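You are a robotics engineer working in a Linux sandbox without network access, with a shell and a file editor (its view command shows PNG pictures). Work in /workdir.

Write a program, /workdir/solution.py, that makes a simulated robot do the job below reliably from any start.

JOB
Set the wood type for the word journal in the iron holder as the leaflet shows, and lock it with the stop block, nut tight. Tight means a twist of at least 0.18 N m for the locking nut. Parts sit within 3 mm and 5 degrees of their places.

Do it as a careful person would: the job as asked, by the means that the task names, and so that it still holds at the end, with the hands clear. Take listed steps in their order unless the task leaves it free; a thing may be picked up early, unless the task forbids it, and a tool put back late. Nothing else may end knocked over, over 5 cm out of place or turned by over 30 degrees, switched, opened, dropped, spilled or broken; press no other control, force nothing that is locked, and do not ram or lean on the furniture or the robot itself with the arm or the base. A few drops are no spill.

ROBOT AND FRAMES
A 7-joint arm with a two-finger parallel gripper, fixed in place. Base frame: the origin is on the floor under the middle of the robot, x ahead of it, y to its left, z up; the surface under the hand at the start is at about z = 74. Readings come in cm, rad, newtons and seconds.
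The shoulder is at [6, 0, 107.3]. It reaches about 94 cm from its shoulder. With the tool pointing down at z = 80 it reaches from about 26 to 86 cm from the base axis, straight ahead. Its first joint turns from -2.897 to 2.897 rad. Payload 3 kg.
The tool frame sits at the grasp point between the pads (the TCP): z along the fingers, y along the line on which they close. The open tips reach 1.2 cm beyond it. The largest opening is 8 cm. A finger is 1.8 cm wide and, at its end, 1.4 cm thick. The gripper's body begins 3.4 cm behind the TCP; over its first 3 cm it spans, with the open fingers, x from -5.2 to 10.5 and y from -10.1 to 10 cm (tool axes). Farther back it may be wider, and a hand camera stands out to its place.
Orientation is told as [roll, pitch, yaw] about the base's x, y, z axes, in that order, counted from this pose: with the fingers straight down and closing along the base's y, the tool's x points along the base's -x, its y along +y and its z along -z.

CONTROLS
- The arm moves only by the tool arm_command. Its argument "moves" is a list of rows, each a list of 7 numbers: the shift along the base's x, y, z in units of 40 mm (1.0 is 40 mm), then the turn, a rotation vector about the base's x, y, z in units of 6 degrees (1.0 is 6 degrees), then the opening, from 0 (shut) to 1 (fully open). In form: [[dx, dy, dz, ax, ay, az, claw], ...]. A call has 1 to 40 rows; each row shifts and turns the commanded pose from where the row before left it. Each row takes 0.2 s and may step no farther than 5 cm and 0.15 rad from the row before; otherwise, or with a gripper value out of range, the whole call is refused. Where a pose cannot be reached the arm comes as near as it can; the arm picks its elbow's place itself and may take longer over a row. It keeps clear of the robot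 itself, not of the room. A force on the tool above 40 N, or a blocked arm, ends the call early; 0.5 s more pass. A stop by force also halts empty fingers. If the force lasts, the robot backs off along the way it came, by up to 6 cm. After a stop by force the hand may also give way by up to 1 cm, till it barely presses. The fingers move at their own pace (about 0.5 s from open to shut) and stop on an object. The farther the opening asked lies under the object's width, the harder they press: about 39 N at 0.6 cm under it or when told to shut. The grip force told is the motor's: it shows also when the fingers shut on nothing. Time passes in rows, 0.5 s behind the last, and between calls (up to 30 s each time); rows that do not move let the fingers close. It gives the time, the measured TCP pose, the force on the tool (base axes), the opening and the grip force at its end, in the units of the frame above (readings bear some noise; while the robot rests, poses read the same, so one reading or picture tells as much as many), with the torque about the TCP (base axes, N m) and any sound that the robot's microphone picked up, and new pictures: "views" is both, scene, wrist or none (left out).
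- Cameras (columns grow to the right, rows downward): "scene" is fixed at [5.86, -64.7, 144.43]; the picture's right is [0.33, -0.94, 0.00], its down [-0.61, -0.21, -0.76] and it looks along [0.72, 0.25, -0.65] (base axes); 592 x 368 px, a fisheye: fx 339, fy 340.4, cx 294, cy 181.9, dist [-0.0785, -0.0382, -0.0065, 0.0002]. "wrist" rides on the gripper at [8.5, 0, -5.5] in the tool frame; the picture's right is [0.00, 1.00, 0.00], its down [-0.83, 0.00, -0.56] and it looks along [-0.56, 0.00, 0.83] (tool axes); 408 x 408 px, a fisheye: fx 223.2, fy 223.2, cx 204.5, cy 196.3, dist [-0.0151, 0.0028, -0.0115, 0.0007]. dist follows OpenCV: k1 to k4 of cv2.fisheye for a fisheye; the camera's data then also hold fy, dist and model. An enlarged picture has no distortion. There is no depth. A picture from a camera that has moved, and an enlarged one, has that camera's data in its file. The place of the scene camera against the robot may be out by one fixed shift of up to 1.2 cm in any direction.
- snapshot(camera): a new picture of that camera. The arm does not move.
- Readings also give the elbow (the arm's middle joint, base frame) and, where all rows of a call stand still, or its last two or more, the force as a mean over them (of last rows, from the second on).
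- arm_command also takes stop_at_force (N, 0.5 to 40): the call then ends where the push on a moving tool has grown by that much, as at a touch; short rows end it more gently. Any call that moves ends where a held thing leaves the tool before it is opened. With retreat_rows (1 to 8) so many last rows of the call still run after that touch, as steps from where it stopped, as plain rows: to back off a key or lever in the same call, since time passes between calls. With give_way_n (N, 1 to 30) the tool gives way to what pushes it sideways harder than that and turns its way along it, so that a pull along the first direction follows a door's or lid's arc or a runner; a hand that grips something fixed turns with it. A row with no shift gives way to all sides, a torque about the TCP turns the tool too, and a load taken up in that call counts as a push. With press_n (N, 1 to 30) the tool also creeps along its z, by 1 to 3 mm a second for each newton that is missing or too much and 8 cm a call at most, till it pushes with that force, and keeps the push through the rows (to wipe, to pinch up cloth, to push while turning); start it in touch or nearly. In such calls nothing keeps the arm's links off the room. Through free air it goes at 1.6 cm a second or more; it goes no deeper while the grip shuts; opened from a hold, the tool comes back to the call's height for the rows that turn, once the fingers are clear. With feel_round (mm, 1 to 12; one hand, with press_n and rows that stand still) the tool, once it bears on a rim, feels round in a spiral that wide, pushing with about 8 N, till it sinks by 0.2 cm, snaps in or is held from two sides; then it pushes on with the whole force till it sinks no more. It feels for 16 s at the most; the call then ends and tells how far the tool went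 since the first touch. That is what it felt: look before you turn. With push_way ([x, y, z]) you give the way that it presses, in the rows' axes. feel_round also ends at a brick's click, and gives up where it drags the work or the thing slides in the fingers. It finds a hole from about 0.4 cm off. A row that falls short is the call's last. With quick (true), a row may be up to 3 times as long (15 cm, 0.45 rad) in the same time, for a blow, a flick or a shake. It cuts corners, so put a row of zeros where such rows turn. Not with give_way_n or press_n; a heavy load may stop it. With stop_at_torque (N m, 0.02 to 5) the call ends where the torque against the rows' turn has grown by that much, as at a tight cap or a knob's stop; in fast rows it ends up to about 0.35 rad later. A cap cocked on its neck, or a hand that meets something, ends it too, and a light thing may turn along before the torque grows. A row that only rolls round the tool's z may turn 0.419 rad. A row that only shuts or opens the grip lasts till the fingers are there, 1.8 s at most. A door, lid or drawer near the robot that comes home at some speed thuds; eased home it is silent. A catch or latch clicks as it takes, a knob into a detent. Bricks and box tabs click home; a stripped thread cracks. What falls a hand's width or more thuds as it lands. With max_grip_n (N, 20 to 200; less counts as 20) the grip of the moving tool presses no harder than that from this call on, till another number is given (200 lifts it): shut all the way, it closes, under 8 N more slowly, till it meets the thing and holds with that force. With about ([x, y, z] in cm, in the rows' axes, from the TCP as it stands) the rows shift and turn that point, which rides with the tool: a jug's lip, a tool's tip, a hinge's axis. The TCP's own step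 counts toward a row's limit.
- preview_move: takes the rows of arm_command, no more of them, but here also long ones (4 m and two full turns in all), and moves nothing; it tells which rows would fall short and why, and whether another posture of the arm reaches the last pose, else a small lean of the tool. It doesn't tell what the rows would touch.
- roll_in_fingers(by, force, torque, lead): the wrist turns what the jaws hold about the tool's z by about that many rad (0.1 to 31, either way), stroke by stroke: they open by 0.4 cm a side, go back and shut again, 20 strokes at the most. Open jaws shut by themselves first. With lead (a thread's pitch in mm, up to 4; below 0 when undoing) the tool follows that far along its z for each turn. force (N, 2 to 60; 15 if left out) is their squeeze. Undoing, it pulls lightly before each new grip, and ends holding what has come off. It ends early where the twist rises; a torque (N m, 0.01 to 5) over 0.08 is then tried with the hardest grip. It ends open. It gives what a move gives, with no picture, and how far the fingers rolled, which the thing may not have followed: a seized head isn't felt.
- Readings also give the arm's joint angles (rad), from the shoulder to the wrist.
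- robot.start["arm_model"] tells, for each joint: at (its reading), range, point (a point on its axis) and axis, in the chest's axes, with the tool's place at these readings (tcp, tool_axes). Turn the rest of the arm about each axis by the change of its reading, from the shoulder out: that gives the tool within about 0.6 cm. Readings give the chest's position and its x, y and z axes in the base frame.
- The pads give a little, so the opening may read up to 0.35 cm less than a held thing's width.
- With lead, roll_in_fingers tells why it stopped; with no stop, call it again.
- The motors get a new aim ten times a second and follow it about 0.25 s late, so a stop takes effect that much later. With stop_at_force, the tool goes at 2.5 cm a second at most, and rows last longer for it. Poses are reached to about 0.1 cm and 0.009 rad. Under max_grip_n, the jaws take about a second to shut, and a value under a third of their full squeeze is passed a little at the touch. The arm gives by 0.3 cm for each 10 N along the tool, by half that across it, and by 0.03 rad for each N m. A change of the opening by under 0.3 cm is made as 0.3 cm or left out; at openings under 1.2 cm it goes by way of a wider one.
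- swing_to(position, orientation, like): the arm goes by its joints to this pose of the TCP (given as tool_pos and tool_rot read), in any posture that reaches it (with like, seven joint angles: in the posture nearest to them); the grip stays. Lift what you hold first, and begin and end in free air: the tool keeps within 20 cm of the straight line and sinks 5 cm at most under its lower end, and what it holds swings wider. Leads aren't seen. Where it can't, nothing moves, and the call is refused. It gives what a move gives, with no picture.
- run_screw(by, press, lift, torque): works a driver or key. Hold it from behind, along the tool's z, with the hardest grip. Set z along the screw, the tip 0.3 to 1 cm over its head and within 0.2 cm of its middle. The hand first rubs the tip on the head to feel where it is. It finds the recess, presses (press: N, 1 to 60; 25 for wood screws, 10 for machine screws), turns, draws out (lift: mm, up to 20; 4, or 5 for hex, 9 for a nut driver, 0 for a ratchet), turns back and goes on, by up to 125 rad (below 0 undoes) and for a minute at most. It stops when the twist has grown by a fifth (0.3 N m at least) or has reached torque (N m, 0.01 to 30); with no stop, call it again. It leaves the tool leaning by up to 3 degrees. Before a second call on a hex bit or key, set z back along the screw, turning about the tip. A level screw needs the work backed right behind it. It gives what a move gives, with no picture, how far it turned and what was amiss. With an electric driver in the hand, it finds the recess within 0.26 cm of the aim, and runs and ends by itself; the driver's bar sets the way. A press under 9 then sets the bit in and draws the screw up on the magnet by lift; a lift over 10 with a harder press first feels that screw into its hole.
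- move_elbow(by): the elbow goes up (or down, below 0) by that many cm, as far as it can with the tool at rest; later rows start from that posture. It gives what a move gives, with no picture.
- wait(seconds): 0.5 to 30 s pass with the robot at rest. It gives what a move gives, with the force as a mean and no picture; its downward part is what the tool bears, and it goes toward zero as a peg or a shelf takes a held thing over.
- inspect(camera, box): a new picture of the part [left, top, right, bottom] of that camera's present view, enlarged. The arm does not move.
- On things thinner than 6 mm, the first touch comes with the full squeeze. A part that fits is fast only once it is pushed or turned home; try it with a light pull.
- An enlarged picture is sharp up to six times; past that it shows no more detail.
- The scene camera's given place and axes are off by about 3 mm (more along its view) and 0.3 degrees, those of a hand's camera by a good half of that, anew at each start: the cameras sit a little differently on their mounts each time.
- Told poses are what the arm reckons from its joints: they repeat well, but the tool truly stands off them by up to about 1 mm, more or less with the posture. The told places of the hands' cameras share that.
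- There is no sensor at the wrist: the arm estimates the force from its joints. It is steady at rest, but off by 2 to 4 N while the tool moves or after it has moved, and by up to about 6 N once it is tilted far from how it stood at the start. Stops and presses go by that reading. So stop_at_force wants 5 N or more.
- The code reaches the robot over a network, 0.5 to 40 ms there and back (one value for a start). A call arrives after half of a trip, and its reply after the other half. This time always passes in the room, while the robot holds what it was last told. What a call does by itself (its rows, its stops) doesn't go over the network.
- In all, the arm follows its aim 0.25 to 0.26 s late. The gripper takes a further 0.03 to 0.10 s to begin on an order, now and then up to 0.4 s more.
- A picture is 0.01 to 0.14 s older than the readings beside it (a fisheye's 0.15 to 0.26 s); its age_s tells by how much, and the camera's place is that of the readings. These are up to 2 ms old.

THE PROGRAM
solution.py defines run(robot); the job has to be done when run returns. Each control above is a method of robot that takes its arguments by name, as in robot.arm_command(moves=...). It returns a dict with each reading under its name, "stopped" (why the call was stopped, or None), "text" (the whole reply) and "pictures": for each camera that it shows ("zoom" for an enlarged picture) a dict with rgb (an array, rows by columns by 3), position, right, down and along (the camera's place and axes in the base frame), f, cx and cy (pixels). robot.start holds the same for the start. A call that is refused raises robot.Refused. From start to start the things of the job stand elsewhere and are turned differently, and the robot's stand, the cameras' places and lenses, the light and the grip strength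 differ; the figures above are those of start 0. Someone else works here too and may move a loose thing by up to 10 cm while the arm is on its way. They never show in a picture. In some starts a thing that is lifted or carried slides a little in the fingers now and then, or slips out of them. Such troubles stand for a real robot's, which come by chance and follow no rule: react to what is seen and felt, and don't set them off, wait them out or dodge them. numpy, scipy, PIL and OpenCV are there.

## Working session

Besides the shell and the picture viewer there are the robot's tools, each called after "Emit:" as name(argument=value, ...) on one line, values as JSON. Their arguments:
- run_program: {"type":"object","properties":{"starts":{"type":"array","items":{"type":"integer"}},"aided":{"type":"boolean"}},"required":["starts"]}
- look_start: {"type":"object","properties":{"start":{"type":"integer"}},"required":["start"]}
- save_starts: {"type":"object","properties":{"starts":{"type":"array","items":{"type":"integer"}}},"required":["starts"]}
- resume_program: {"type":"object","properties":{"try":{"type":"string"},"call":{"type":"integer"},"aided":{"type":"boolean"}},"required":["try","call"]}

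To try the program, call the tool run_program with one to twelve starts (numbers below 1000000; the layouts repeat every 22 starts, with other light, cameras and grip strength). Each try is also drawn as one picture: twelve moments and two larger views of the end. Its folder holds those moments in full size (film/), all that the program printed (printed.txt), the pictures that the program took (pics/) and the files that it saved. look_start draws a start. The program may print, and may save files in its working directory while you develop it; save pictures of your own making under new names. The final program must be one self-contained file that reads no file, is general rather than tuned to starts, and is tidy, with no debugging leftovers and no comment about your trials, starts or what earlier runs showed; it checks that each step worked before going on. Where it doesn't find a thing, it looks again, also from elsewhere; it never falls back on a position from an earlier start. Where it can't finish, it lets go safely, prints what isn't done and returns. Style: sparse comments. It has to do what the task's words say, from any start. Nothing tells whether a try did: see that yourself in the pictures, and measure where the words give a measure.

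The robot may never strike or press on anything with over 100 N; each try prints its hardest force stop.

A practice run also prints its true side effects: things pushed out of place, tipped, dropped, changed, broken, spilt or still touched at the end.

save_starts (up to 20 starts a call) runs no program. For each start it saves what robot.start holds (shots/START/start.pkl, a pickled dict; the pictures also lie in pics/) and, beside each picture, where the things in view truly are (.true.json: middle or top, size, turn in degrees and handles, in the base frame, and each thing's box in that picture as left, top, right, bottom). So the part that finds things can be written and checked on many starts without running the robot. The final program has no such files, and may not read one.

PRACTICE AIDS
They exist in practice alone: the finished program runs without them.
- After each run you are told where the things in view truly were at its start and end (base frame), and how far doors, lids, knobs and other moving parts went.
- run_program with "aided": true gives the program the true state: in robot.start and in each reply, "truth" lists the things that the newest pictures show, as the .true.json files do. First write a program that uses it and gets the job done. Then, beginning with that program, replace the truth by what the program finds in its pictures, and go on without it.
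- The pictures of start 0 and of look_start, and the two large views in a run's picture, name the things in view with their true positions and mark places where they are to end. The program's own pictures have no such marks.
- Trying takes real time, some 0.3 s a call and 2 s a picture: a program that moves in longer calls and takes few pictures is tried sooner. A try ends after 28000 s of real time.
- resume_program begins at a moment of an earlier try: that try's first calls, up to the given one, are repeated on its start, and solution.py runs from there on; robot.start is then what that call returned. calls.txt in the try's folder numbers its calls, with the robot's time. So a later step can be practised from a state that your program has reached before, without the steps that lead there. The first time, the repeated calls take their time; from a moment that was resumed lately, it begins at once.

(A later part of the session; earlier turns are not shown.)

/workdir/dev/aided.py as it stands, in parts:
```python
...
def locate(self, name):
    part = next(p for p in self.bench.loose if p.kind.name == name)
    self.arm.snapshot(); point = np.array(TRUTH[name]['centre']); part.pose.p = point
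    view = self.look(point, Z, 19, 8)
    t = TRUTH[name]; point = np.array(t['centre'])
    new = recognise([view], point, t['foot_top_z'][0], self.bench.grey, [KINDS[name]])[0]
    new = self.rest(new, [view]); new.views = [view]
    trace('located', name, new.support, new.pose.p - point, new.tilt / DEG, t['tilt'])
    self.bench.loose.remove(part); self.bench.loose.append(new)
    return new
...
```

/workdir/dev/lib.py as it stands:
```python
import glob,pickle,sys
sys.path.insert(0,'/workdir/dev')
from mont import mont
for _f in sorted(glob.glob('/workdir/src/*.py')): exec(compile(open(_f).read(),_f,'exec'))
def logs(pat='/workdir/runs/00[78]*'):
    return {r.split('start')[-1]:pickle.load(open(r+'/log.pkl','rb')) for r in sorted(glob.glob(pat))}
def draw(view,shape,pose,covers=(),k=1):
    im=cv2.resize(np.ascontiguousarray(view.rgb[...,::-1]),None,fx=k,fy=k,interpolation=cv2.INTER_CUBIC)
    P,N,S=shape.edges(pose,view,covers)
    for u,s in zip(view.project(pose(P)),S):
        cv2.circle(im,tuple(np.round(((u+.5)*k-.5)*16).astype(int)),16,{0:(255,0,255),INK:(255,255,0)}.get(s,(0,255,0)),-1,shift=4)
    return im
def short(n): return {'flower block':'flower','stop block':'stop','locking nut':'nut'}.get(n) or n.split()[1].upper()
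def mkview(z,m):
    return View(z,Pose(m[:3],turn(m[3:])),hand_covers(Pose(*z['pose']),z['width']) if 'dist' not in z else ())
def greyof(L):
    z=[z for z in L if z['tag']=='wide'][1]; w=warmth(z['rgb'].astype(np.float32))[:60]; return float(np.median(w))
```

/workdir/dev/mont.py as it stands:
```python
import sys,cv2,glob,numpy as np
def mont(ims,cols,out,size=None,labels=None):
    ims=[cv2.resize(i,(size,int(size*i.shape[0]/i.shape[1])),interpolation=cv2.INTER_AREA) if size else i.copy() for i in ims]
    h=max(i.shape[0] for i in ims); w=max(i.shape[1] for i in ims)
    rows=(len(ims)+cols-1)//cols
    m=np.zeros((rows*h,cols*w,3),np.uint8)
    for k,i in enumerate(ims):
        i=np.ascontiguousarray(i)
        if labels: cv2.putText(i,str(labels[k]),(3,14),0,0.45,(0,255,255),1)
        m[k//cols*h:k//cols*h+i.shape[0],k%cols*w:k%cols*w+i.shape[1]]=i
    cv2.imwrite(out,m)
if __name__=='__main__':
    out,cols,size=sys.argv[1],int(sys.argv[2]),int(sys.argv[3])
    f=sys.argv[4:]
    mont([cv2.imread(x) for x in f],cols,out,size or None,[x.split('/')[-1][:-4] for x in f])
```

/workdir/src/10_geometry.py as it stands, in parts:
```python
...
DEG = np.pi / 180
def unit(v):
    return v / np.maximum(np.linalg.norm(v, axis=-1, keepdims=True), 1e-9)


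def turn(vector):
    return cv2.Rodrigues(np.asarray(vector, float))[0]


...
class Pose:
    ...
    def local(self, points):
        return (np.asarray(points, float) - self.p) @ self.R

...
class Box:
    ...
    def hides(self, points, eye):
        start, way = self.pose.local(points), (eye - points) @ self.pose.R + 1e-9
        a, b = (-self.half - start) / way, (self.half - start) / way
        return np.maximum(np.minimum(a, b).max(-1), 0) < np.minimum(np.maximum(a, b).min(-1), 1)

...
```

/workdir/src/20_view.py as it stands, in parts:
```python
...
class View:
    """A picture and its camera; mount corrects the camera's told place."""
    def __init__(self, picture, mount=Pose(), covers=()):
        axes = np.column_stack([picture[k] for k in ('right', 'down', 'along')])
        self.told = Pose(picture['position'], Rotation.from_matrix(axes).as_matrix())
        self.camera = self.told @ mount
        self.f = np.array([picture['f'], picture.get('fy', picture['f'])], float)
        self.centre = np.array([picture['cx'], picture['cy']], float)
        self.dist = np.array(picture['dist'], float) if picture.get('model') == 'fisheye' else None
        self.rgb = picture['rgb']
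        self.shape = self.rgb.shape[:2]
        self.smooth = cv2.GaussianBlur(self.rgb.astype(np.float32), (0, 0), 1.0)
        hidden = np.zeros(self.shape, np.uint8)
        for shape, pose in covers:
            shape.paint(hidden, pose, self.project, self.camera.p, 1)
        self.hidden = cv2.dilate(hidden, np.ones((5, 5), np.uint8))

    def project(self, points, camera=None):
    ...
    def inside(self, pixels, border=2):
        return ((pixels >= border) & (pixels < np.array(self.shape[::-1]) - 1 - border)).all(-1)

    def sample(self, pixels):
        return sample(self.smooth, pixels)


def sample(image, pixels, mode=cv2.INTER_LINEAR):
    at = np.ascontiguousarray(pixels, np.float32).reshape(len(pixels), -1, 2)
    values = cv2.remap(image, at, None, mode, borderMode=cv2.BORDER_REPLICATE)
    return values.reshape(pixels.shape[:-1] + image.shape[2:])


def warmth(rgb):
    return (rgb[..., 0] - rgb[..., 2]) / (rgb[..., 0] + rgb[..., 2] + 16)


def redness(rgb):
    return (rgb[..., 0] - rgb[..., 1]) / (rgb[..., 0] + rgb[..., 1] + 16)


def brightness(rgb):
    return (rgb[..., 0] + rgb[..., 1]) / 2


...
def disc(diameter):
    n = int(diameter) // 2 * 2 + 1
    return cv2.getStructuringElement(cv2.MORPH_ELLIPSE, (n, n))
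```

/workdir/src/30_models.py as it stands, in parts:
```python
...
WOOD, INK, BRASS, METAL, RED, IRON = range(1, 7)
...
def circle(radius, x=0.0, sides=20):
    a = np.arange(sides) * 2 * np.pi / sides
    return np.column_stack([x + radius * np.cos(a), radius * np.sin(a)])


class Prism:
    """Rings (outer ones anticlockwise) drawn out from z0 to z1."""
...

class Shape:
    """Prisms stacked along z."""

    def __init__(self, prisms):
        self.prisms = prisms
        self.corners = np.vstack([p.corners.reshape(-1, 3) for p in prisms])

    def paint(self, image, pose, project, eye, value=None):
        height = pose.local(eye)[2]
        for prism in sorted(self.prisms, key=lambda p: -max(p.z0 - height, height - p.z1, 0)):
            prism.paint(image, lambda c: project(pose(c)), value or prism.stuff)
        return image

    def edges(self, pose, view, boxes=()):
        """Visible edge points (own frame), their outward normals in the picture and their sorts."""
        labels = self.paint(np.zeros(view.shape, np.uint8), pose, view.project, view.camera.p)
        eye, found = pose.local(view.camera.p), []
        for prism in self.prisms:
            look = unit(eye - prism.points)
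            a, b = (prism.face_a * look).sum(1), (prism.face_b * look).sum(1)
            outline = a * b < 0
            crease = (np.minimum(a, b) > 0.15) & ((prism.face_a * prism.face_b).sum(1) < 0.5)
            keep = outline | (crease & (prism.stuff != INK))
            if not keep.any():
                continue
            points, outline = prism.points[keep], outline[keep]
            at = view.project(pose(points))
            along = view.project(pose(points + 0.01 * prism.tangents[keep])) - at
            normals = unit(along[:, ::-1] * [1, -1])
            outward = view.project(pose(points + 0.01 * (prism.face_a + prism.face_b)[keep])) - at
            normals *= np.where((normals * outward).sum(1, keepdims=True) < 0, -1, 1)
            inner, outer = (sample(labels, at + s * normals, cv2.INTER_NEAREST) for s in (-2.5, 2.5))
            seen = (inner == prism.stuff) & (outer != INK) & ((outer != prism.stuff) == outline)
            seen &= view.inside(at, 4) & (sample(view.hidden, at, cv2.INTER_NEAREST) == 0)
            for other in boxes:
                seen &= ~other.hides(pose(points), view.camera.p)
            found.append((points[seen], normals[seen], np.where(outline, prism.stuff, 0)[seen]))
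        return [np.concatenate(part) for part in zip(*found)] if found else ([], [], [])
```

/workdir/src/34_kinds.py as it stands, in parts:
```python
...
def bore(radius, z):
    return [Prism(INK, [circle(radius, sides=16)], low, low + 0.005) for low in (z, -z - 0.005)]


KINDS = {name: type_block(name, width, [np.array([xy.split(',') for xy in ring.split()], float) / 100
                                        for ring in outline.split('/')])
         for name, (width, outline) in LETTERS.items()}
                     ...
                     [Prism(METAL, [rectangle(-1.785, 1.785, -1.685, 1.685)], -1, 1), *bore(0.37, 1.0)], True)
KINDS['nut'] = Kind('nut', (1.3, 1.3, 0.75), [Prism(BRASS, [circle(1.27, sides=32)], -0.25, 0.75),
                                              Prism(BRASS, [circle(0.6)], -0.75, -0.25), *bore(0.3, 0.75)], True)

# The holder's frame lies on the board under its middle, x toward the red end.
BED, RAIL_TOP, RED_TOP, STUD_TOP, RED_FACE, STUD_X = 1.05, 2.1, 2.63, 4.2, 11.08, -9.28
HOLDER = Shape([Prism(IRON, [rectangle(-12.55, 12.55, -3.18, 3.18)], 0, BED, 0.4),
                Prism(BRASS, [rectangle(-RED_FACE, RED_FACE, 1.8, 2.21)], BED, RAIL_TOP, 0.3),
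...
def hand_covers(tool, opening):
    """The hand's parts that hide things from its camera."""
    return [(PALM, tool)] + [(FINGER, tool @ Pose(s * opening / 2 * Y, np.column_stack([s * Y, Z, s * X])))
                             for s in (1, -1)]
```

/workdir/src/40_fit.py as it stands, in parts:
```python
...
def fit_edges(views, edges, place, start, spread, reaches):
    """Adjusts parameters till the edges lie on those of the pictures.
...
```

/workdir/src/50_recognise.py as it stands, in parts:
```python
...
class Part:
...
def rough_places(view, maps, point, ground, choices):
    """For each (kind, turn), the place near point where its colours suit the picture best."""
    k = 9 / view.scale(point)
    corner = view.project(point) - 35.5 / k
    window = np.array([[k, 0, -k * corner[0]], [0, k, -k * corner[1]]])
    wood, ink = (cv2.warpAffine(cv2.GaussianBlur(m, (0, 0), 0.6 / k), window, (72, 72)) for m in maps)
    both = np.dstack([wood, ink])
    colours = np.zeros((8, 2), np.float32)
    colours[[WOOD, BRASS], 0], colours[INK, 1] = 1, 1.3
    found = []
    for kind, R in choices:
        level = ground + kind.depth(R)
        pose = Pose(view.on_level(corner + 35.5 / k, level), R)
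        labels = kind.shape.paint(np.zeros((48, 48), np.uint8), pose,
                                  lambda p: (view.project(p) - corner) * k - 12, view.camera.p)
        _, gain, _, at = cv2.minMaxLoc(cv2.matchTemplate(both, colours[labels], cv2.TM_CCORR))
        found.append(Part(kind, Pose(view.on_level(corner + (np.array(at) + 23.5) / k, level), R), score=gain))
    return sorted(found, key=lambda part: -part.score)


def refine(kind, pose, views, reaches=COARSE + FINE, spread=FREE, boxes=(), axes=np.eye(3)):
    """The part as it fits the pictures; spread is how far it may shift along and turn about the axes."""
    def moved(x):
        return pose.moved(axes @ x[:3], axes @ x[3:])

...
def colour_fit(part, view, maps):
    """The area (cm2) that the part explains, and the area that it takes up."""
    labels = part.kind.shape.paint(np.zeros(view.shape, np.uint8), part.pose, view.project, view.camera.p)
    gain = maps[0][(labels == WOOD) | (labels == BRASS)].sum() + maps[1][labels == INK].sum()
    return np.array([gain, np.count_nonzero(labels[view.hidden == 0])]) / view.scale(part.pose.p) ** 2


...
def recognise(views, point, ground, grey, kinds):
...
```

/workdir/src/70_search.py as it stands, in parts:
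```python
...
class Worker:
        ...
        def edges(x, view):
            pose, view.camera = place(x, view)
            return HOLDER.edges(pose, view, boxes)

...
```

View /tmp/a.png

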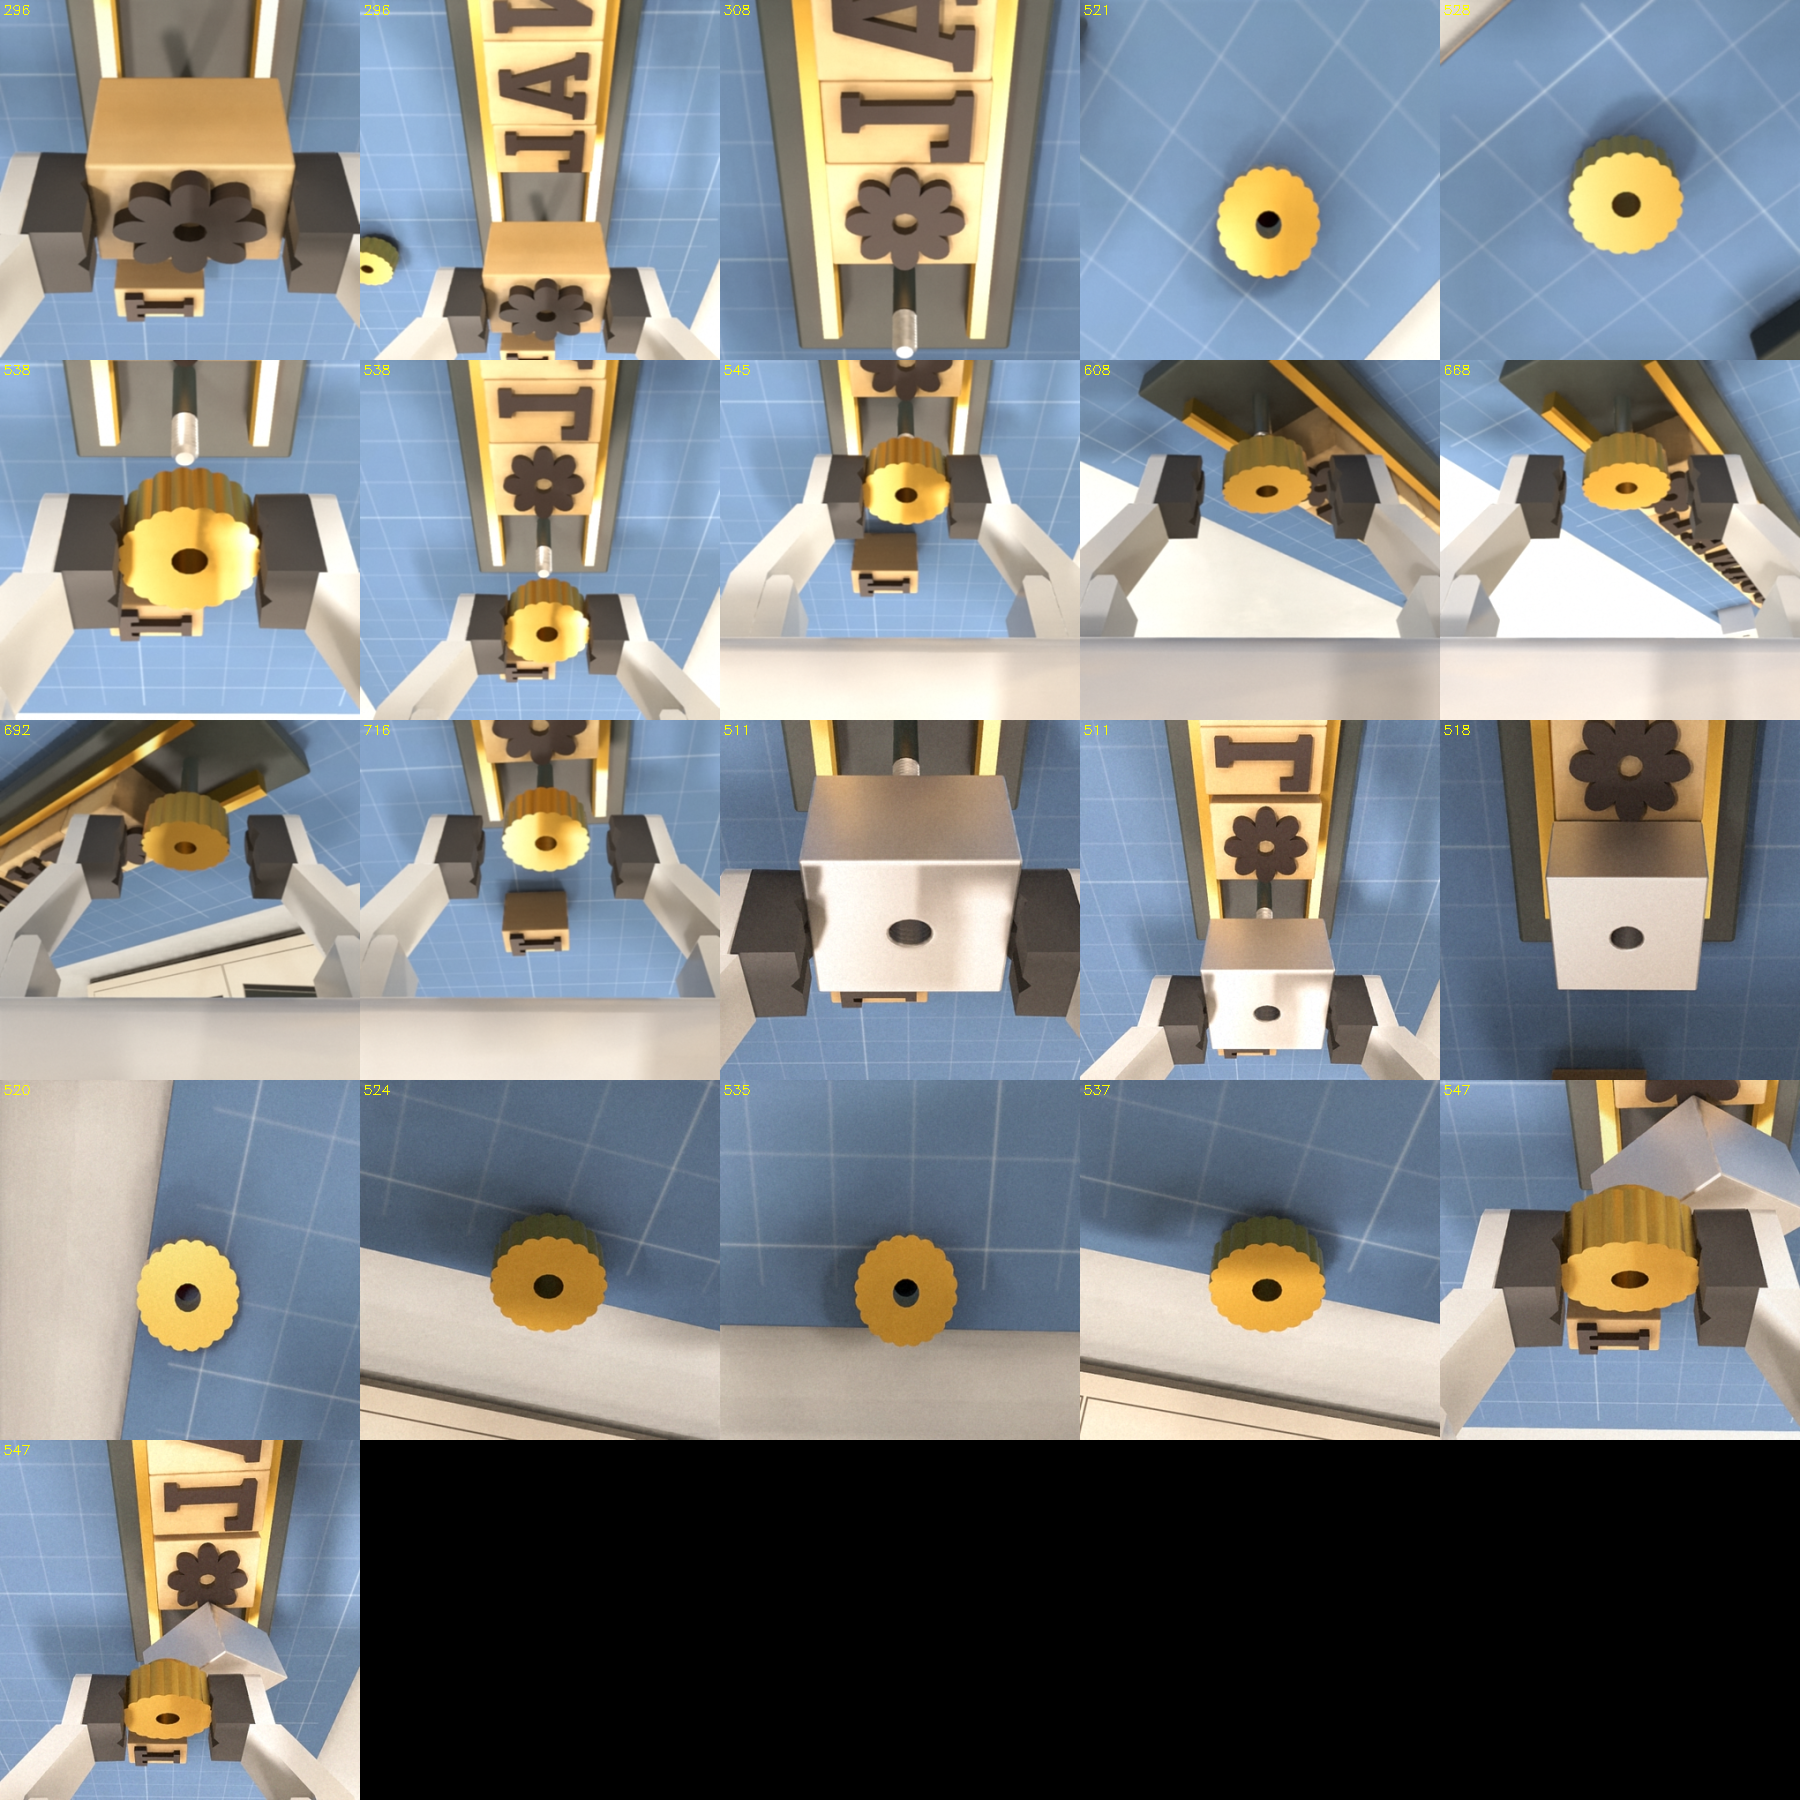

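```bash
cd /workdir; cat >> dev/lib.py <<'EOF'
def log(run): return pickle.load(open(f'/workdir/runs/{run}/log.pkl','rb'))
def lview(z): return View(z,Pose(*z['mount']),hand_covers(Pose(*z['pose']),z['width']) if 'dist' not in z else ())
EOF
sed -i 's/^for _f in sorted.*/def trace(*a): pass\n&/' dev/lib.py
cat > /tmp/nut.py <<'EOF'
exec(open('/workdir/dev/lib.py').read())
M=pickle.load(open('/tmp/mounts.pkl','rb')); ims=[];D=[]
def nut(r,zl,h): return Shape([Prism(BRASS,[circle(r,sides=32)],zl,.75),Prism(BRASS,[circle(.6)],-.75,zl),*bore(h,.75)])
S0=nut(1.27,-.25,.3)
def deform(P,d):
    Q=P.copy(); rr=np.hypot(P[:,0],P[:,1]); Q[:,:2]*=(np.interp(rr,[.3,.6,1.27],[d[2],.6,d[0]])/rr)[:,None]; Q[:,2]=np.interp(P[:,2],[-.75,-.25,.75],[-.75,d[1],.75]); return Q
for s,L in logs().items():
    t=L[-1]['truth']['locking nut']; V=[mkview(z,M[s][1]) for z in L if z['tag']=='near locking nut']
    if t['tilt']>3:
        r=recognise(V,np.array(t['centre']),t['foot_top_z'][0],greyof(L),[KINDS['nut']])[0]
        for v in V: ims.append(draw(v,r.kind.shape,r.pose,k=1.5))
        print(s,t,r.pose.p,r.tilt/DEG); continue
    P0=Pose([*t['centre'][:2],t['foot_top_z'][0]+.75])
    x,sup=fit_edges(V,lambda x,v:S0.edges(P0.moved(x[:3]),v),lambda x,v:((lambda P:P0.moved(x[:3])(deform(np.atleast_2d(P),x[3:])).reshape(np.shape(P))),v.camera),[0,0,0,1.27,-.25,.3],[.3,.3,.2,.2,.3,.1],[.35,.25,.18,.12,.1,.08])
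    print(s,x.round(2),sup[1].mean().round(2)); D.append(x)
    if len(ims)<8: ims.append(draw(V[0],nut(*x[3:]),P0.moved(x[:3]),k=1.5))
print(np.median(D,0).round(3))
mont([i[100:-100,100:-100] for i in ims],4,'/tmp/a.png')
EOF
python3 /tmp/nut.py
```

```text
13 {'name': 'locking nut', 'centre': [78.1, 18.1, 75.2], 'size': [2.6, 2.6, 1.5], 'yaw': 85.0, 'tilt': 90, 'foot_top_z': [73.5, 76.9]} [78.12907032 18.05774672 75.19678504] 90.31548250148927
16 {'name': 'locking nut', 'centre': [63.9, 52.5, 75.1], 'size': [2.6, 2.6, 1.5], 'yaw': 151.0, 'tilt': 48, 'foot_top_z': [73.3, 76.8]} [64.26376818 52.59550285 74.69122223] 48.97527205591039
23 [-0.06  0.1  -0.05  1.28 -0.28  0.32] 0.8
25 [-0.02 -0.16 -0.13  1.27 -0.26  0.32] 0.88
26 [ 0.07 -0.07 -0.12  1.29 -0.28  0.33] 0.85
27 [-0.04 -0.11  0.01  1.28 -0.26  0.32] 0.82
28 [-0.01  0.06 -0.1   1.26 -0.27  0.32] 0.81
33 [-0.03 -0.05  0.    1.28 -0.26  0.32] 0.85
37 [ 0.06  0.05  0.02  1.31 -0.26  0.33] 0.86
42 [ 0.1   0.01 -0.03  1.27 -0.26  0.32] 0.78
43 [-0.04  0.12 -0.01  1.28 -0.24  0.31] 0.87
[-0.016  0.011 -0.03   1.278 -0.261  0.321]
```

View /tmp/a.png

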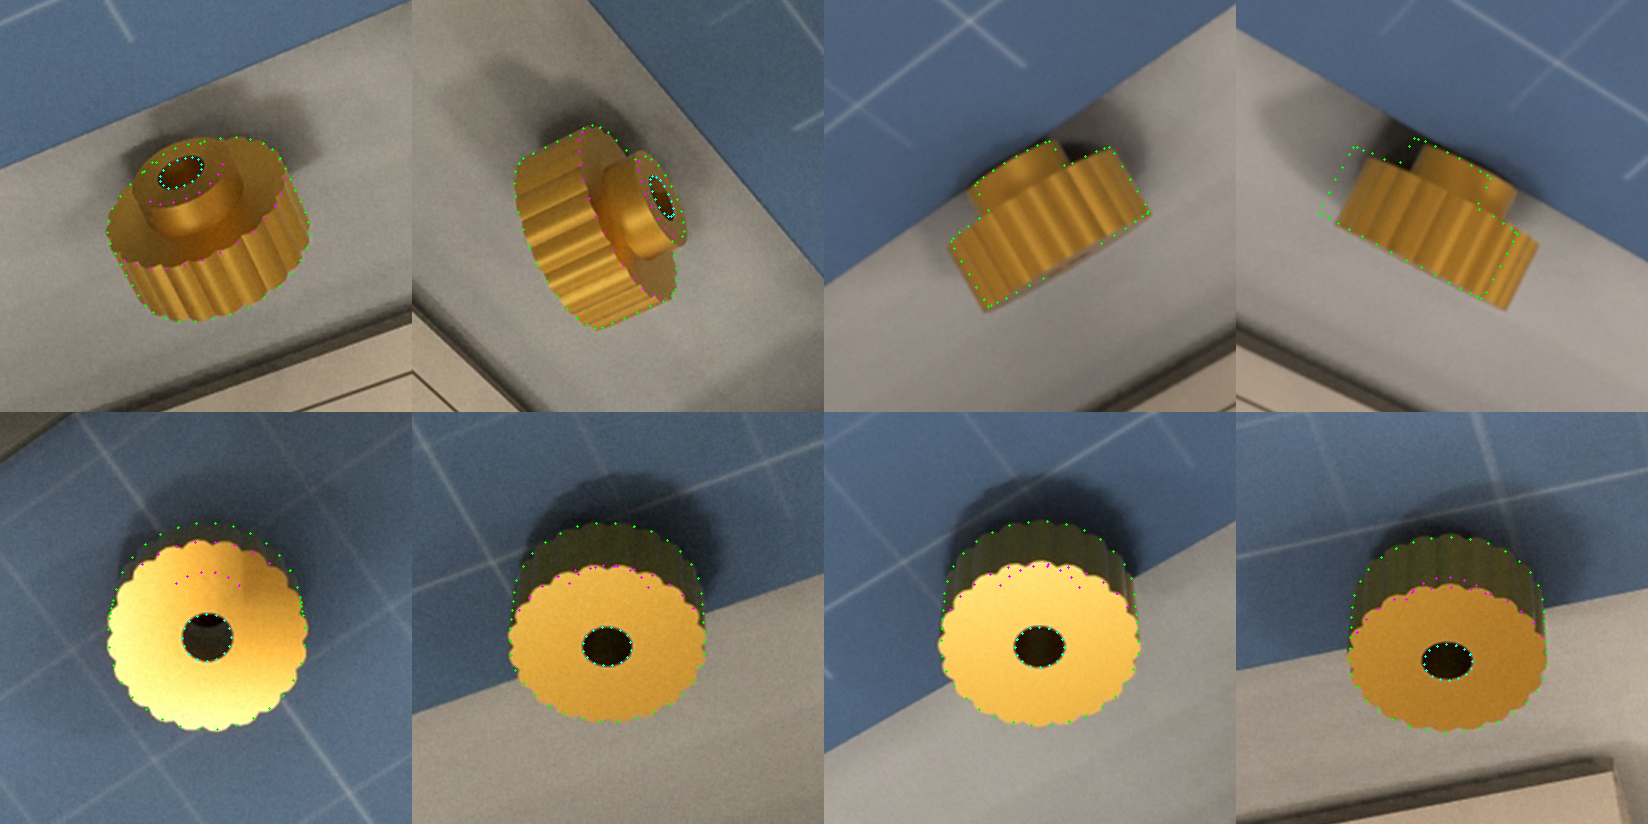

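```bash
cd /workdir; python3 - <<'EOF'
p='/workdir/src/30_models.py'; s=open(p).read()
a=s.index("class Shape:")
s=s[:a]+'''class Shape:
    """Prisms stacked along z."""

    def __init__(self, prisms):
        self.prisms = prisms
        self.stuffs = np.array([0] + [p.stuff for p in prisms], np.uint8)
        self.corners = np.vstack([p.corners.reshape(-1, 3) for p in prisms])

    def paint(self, size, pose, project, eye):
        """A picture of which prism, counted from 1, shows where."""
        image, height = np.zeros(size, np.uint8), pose.local(eye)[2]
        for number, prism in sorted(enumerate(self.prisms, 1), key=lambda p: -max(p[1].z0 - height, height - p[1].z1, 0)):
            prism.paint(image, lambda c: project(pose(c)), number)
        return image

    def edges(self, pose, view, boxes=()):
        """Visible edge points (own frame), their outward normals in the picture and their sorts (0: a crease)."""
        labels = self.paint(view.shape, pose, view.project, view.camera.p)
        eye, found = pose.local(view.camera.p), []
        for number, prism in enumerate(self.prisms, 1):
            look = unit(eye - prism.points)
            a, b = (prism.face_a * look).sum(1), (prism.face_b * look).sum(1)
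            outline = a * b < 0
            crease = (np.minimum(a, b) > 0.15) & ((prism.face_a * prism.face_b).sum(1) < 0.5)
            keep = outline | (crease & (prism.stuff != INK))
            if not keep.any():
                continue
            points, outline = prism.points[keep], outline[keep]
            at = view.project(pose(points))
            along = view.project(pose(points + 0.01 * prism.tangents[keep])) - at
            normals = unit(along[:, ::-1] * [1, -1])
            outward = view.project(pose(points + 0.01 * (prism.face_a + prism.face_b)[keep])) - at
            normals *= np.where((normals * outward).sum(1, keepdims=True) < 0, -1, 1)
            inner, outer = (sample(labels, at + s * normals, cv2.INTER_NEAREST) for s in (-2.5, 2.5))
            seen = (inner == number) & (self.stuffs[outer] != INK) & ((outer != number) == outline)
            seen &= view.inside(at, 4) & (sample(view.hidden, at, cv2.INTER_NEAREST) == 0)
            for other in boxes:
                seen &= ~other.hides(pose(points), view.camera.p)
            sorts = np.where(self.stuffs[outer] != prism.stuff, prism.stuff, 0)
            found.append((points[seen], normals[seen], sorts[seen]))
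        return [np.concatenate(part) for part in zip(*found)] if found else ([], [], [])


'''
open(p,'w').write(s)
p='/workdir/src/20_view.py'; s=open(p).read()
s=s.replace("            shape.paint(hidden, pose, self.project, self.camera.p, 1)","            hidden |= shape.paint(self.shape, pose, self.project, self.camera.p)")
open(p,'w').write(s)
p='/workdir/src/50_recognise.py'; s=open(p).read()
s=s.replace('''        labels = kind.shape.paint(np.zeros((48, 48), np.uint8), pose,
                                  lambda p: (view.project(p) - corner) * k - 12, view.camera.p)
        _, gain, _, at = cv2.minMaxLoc(cv2.matchTemplate(both, colours[labels], cv2.TM_CCORR))''','''        labels = kind.shape.paint((48, 48), pose, lambda p: (view.project(p) - corner) * k - 12, view.camera.p)
        _, gain, _, at = cv2.minMaxLoc(cv2.matchTemplate(both, colours[kind.shape.stuffs[labels]], cv2.TM_CCORR))''')
s=s.replace("labels = part.kind.shape.paint(np.zeros(view.shape, np.uint8), part.pose, view.project, view.camera.p)","labels = part.kind.shape.stuffs[part.kind.shape.paint(view.shape, part.pose, view.project, view.camera.p)]")
open(p,'w').write(s)
p='/workdir/src/34_kinds.py'; s=open(p).read()
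s=s.replace("circle(1.27, sides=32)","circle(1.28, sides=48)").replace("[circle(0.6)]","[circle(0.7, sides=28)]").replace("bore(0.3, 0.75)","bore(0.32, 0.75)")
s=s.replace("= 1.05, 2.1, 2.63, 4.2, 11.08","= 1.2, 2.1, 2.63, 4.2, 11.08").replace("3.18)], 0, BED, 0.4)","3.18)], 0, BED - 0.15, 0.4)")
open(p,'w').write(s)
EOF
cat > /tmp/col.py <<'EOF'
exec(open('/workdir/dev/lib.py').read())
import matplotlib; matplotlib.use('Agg'); import matplotlib.pyplot as plt
M=pickle.load(open('/tmp/mounts.pkl','rb')); rng=np.random.default_rng(0); fig,ax=plt.subplots(3,4,figsize=(20,13)); ax=ax.ravel()
for k,(s,L) in enumerate(logs().items()):
    grey=greyof(L); D={0:[],WOOD:[],INK:[],BRASS:[]}
    for n,t in L[-1]['truth'].items():
        V=[mkview(z,M[s][1]) for z in L if z['tag']=='near '+n]
        if not V or t['tilt']>2 or 'stop' in n: continue
        p=refine(KINDS[short(n)],Pose(t['centre'],turn(Z*t['yaw']*DEG)),V)
        for v in V:
            lab=p.kind.shape.stuffs[p.kind.shape.paint(v.shape,p.pose,v.project,v.camera.p)]
            w,b=warmth(v.smooth)-grey,brightness(v.smooth); light=np.percentile(b[(lab==WOOD)|(lab==BRASS)],85)
            near=cv2.dilate((lab>0).astype(np.uint8),disc(50))>0
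            for c in D:
                m=np.flatnonzero((cv2.erode((lab==c).astype(np.uint8),disc(7))>0)&(v.hidden==0)&near)
                if len(m): m=rng.choice(m,60); D[c].append(np.c_[w.ravel()[m],b.ravel()[m]/light])
    for c,col in ((0,'b'),(WOOD,'orange'),(INK,'k'),(BRASS,'g')):
        if D[c]: d=np.vstack(D[c]); ax[k].plot(d[:,0],d[:,1],'.',color=col,ms=2)
    ax[k].set_title(f'{s} grey {grey:.2f}'); ax[k].set_xlim(-.5,.6); ax[k].set_ylim(0,1.4); ax[k].grid()
plt.tight_layout(); plt.savefig('/tmp/a.png',dpi=85)
EOF
python3 /tmp/col.py
```

```text
Traceback (most recent call last):
  File "/tmp/col.py", line 2, in <module>
    import matplotlib; matplotlib.use('Agg'); import matplotlib.pyplot as plt
    ^^^^^^^^^^^^^^^^^
ModuleNotFoundError: No module named 'matplotlib'
```

View /tmp/a.png

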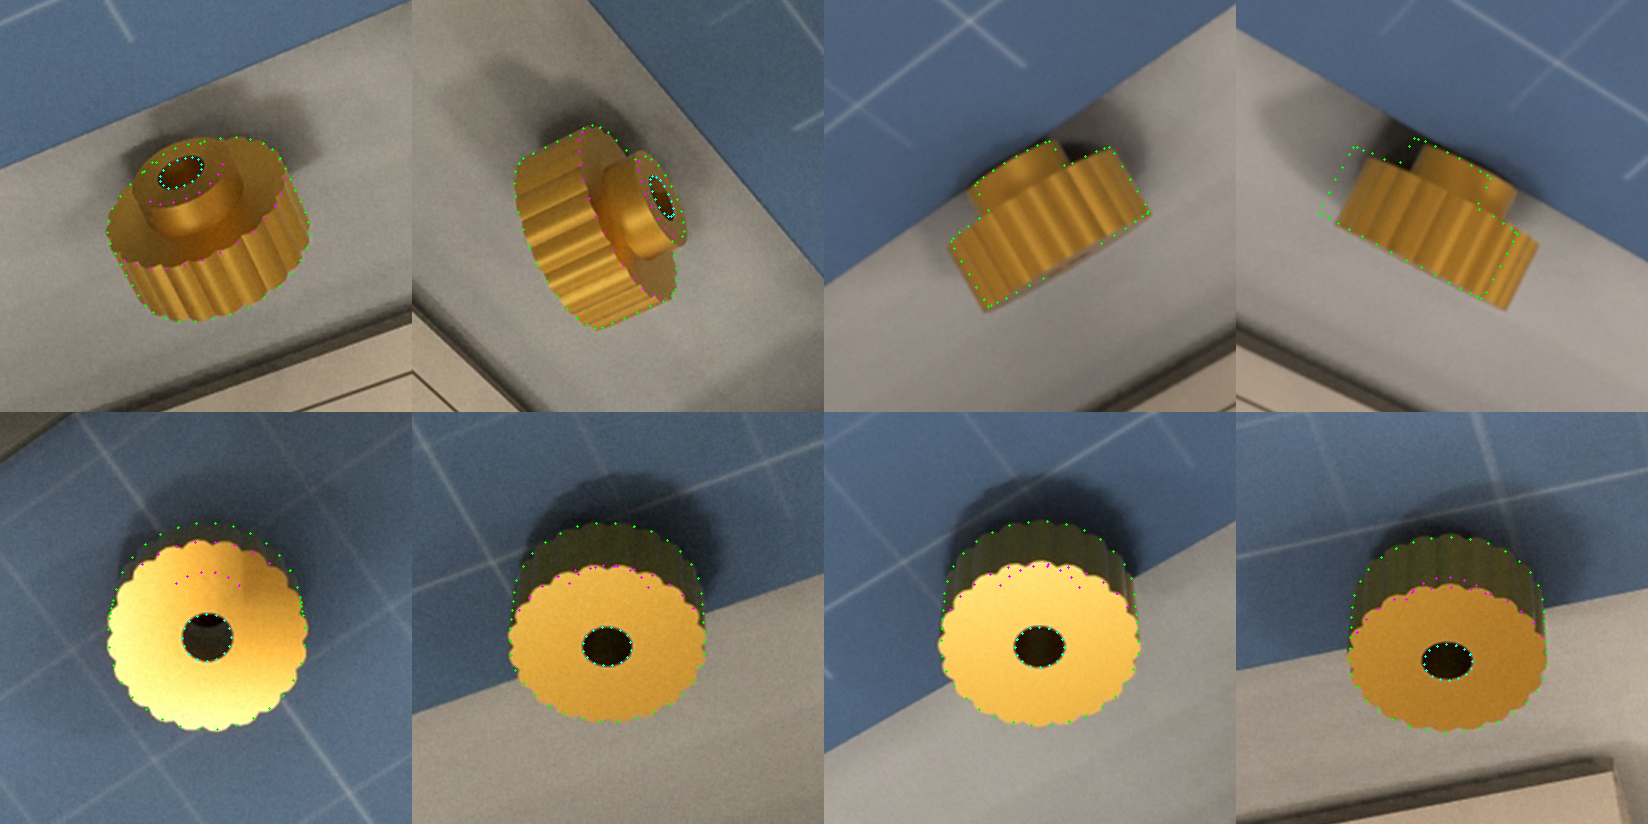

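```bash
cd /workdir; cat > /tmp/col.py <<'EOF'
exec(open('/workdir/dev/lib.py').read())
M=pickle.load(open('/tmp/mounts.pkl','rb')); rng=np.random.default_rng(0); ims=[];labs=[]; ALL={}
yel=lambda c:(c[...,1]-c[...,2])/(c[...,1]+c[...,2]+16)
for k,(s,L) in enumerate(logs().items()):
    z=[z for z in L if z['tag']=='wide'][1]; g=np.median(z['rgb'][:60].reshape(-1,3).astype(float),0); D={0:[],WOOD:[],INK:[],BRASS:[]}
    for n,t in L[-1]['truth'].items():
        V=[mkview(z,M[s][1]) for z in L if z['tag']=='near '+n]
        if not V or t['tilt']>2 or 'stop' in n: continue
        p=refine(KINDS[short(n)],Pose(t['centre'],turn(Z*t['yaw']*DEG)),V)
        for v in V:
            lab=p.kind.shape.stuffs[p.kind.shape.paint(v.shape,p.pose,v.project,v.camera.p)]
            c_=v.smooth/g*g.mean(); b=brightness(c_); light=np.percentile(b[(lab==WOOD)|(lab==BRASS)],85)
            near=cv2.dilate((lab>0).astype(np.uint8),disc(50))>0
            F=np.dstack([yel(c_),redness(c_),b/light]).reshape(-1,3)
            for c in D:
                m=np.flatnonzero((cv2.erode((lab==c).astype(np.uint8),disc(7))>0)&(v.hidden==0)&near)
                if len(m): D[c].append(F[rng.choice(m,60)])
    ALL[s]=D
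    if k in (0,2,4,6,8,10):
      for a,(lo,hi) in ((2,(0,1.4)),(1,(-.2,.25))):
        im=np.full((400,400,3),255,np.uint8)
        for x in np.arange(-.2,.51,.1): u=int((x+.25)/.8*400); cv2.line(im,(u,0),(u,400),(200,200,200) if abs(x)>.01 else (0,0,0))
        for y in (np.arange(0,1.4,.2) if a==2 else np.arange(-.2,.25,.1)): u=int(400-(y-lo)/(hi-lo)*400); cv2.line(im,(0,u),(400,u),(200,200,200))
        for c,col in ((0,(255,0,0)),(WOOD,(0,150,255)),(INK,(0,0,0)),(BRASS,(0,170,0))):
            if D[c]:
                for f in np.vstack(D[c]): cv2.circle(im,(int((f[0]+.25)/.8*400),int(400-(f[a]-lo)/(hi-lo)*400)),1,col,-1)
        ims.append(im); labs.append(s+str(g))
mont(ims,4,'/tmp/a.png',None,labs)
EOF
python3 /tmp/col.py
```

```text
(no output)
```

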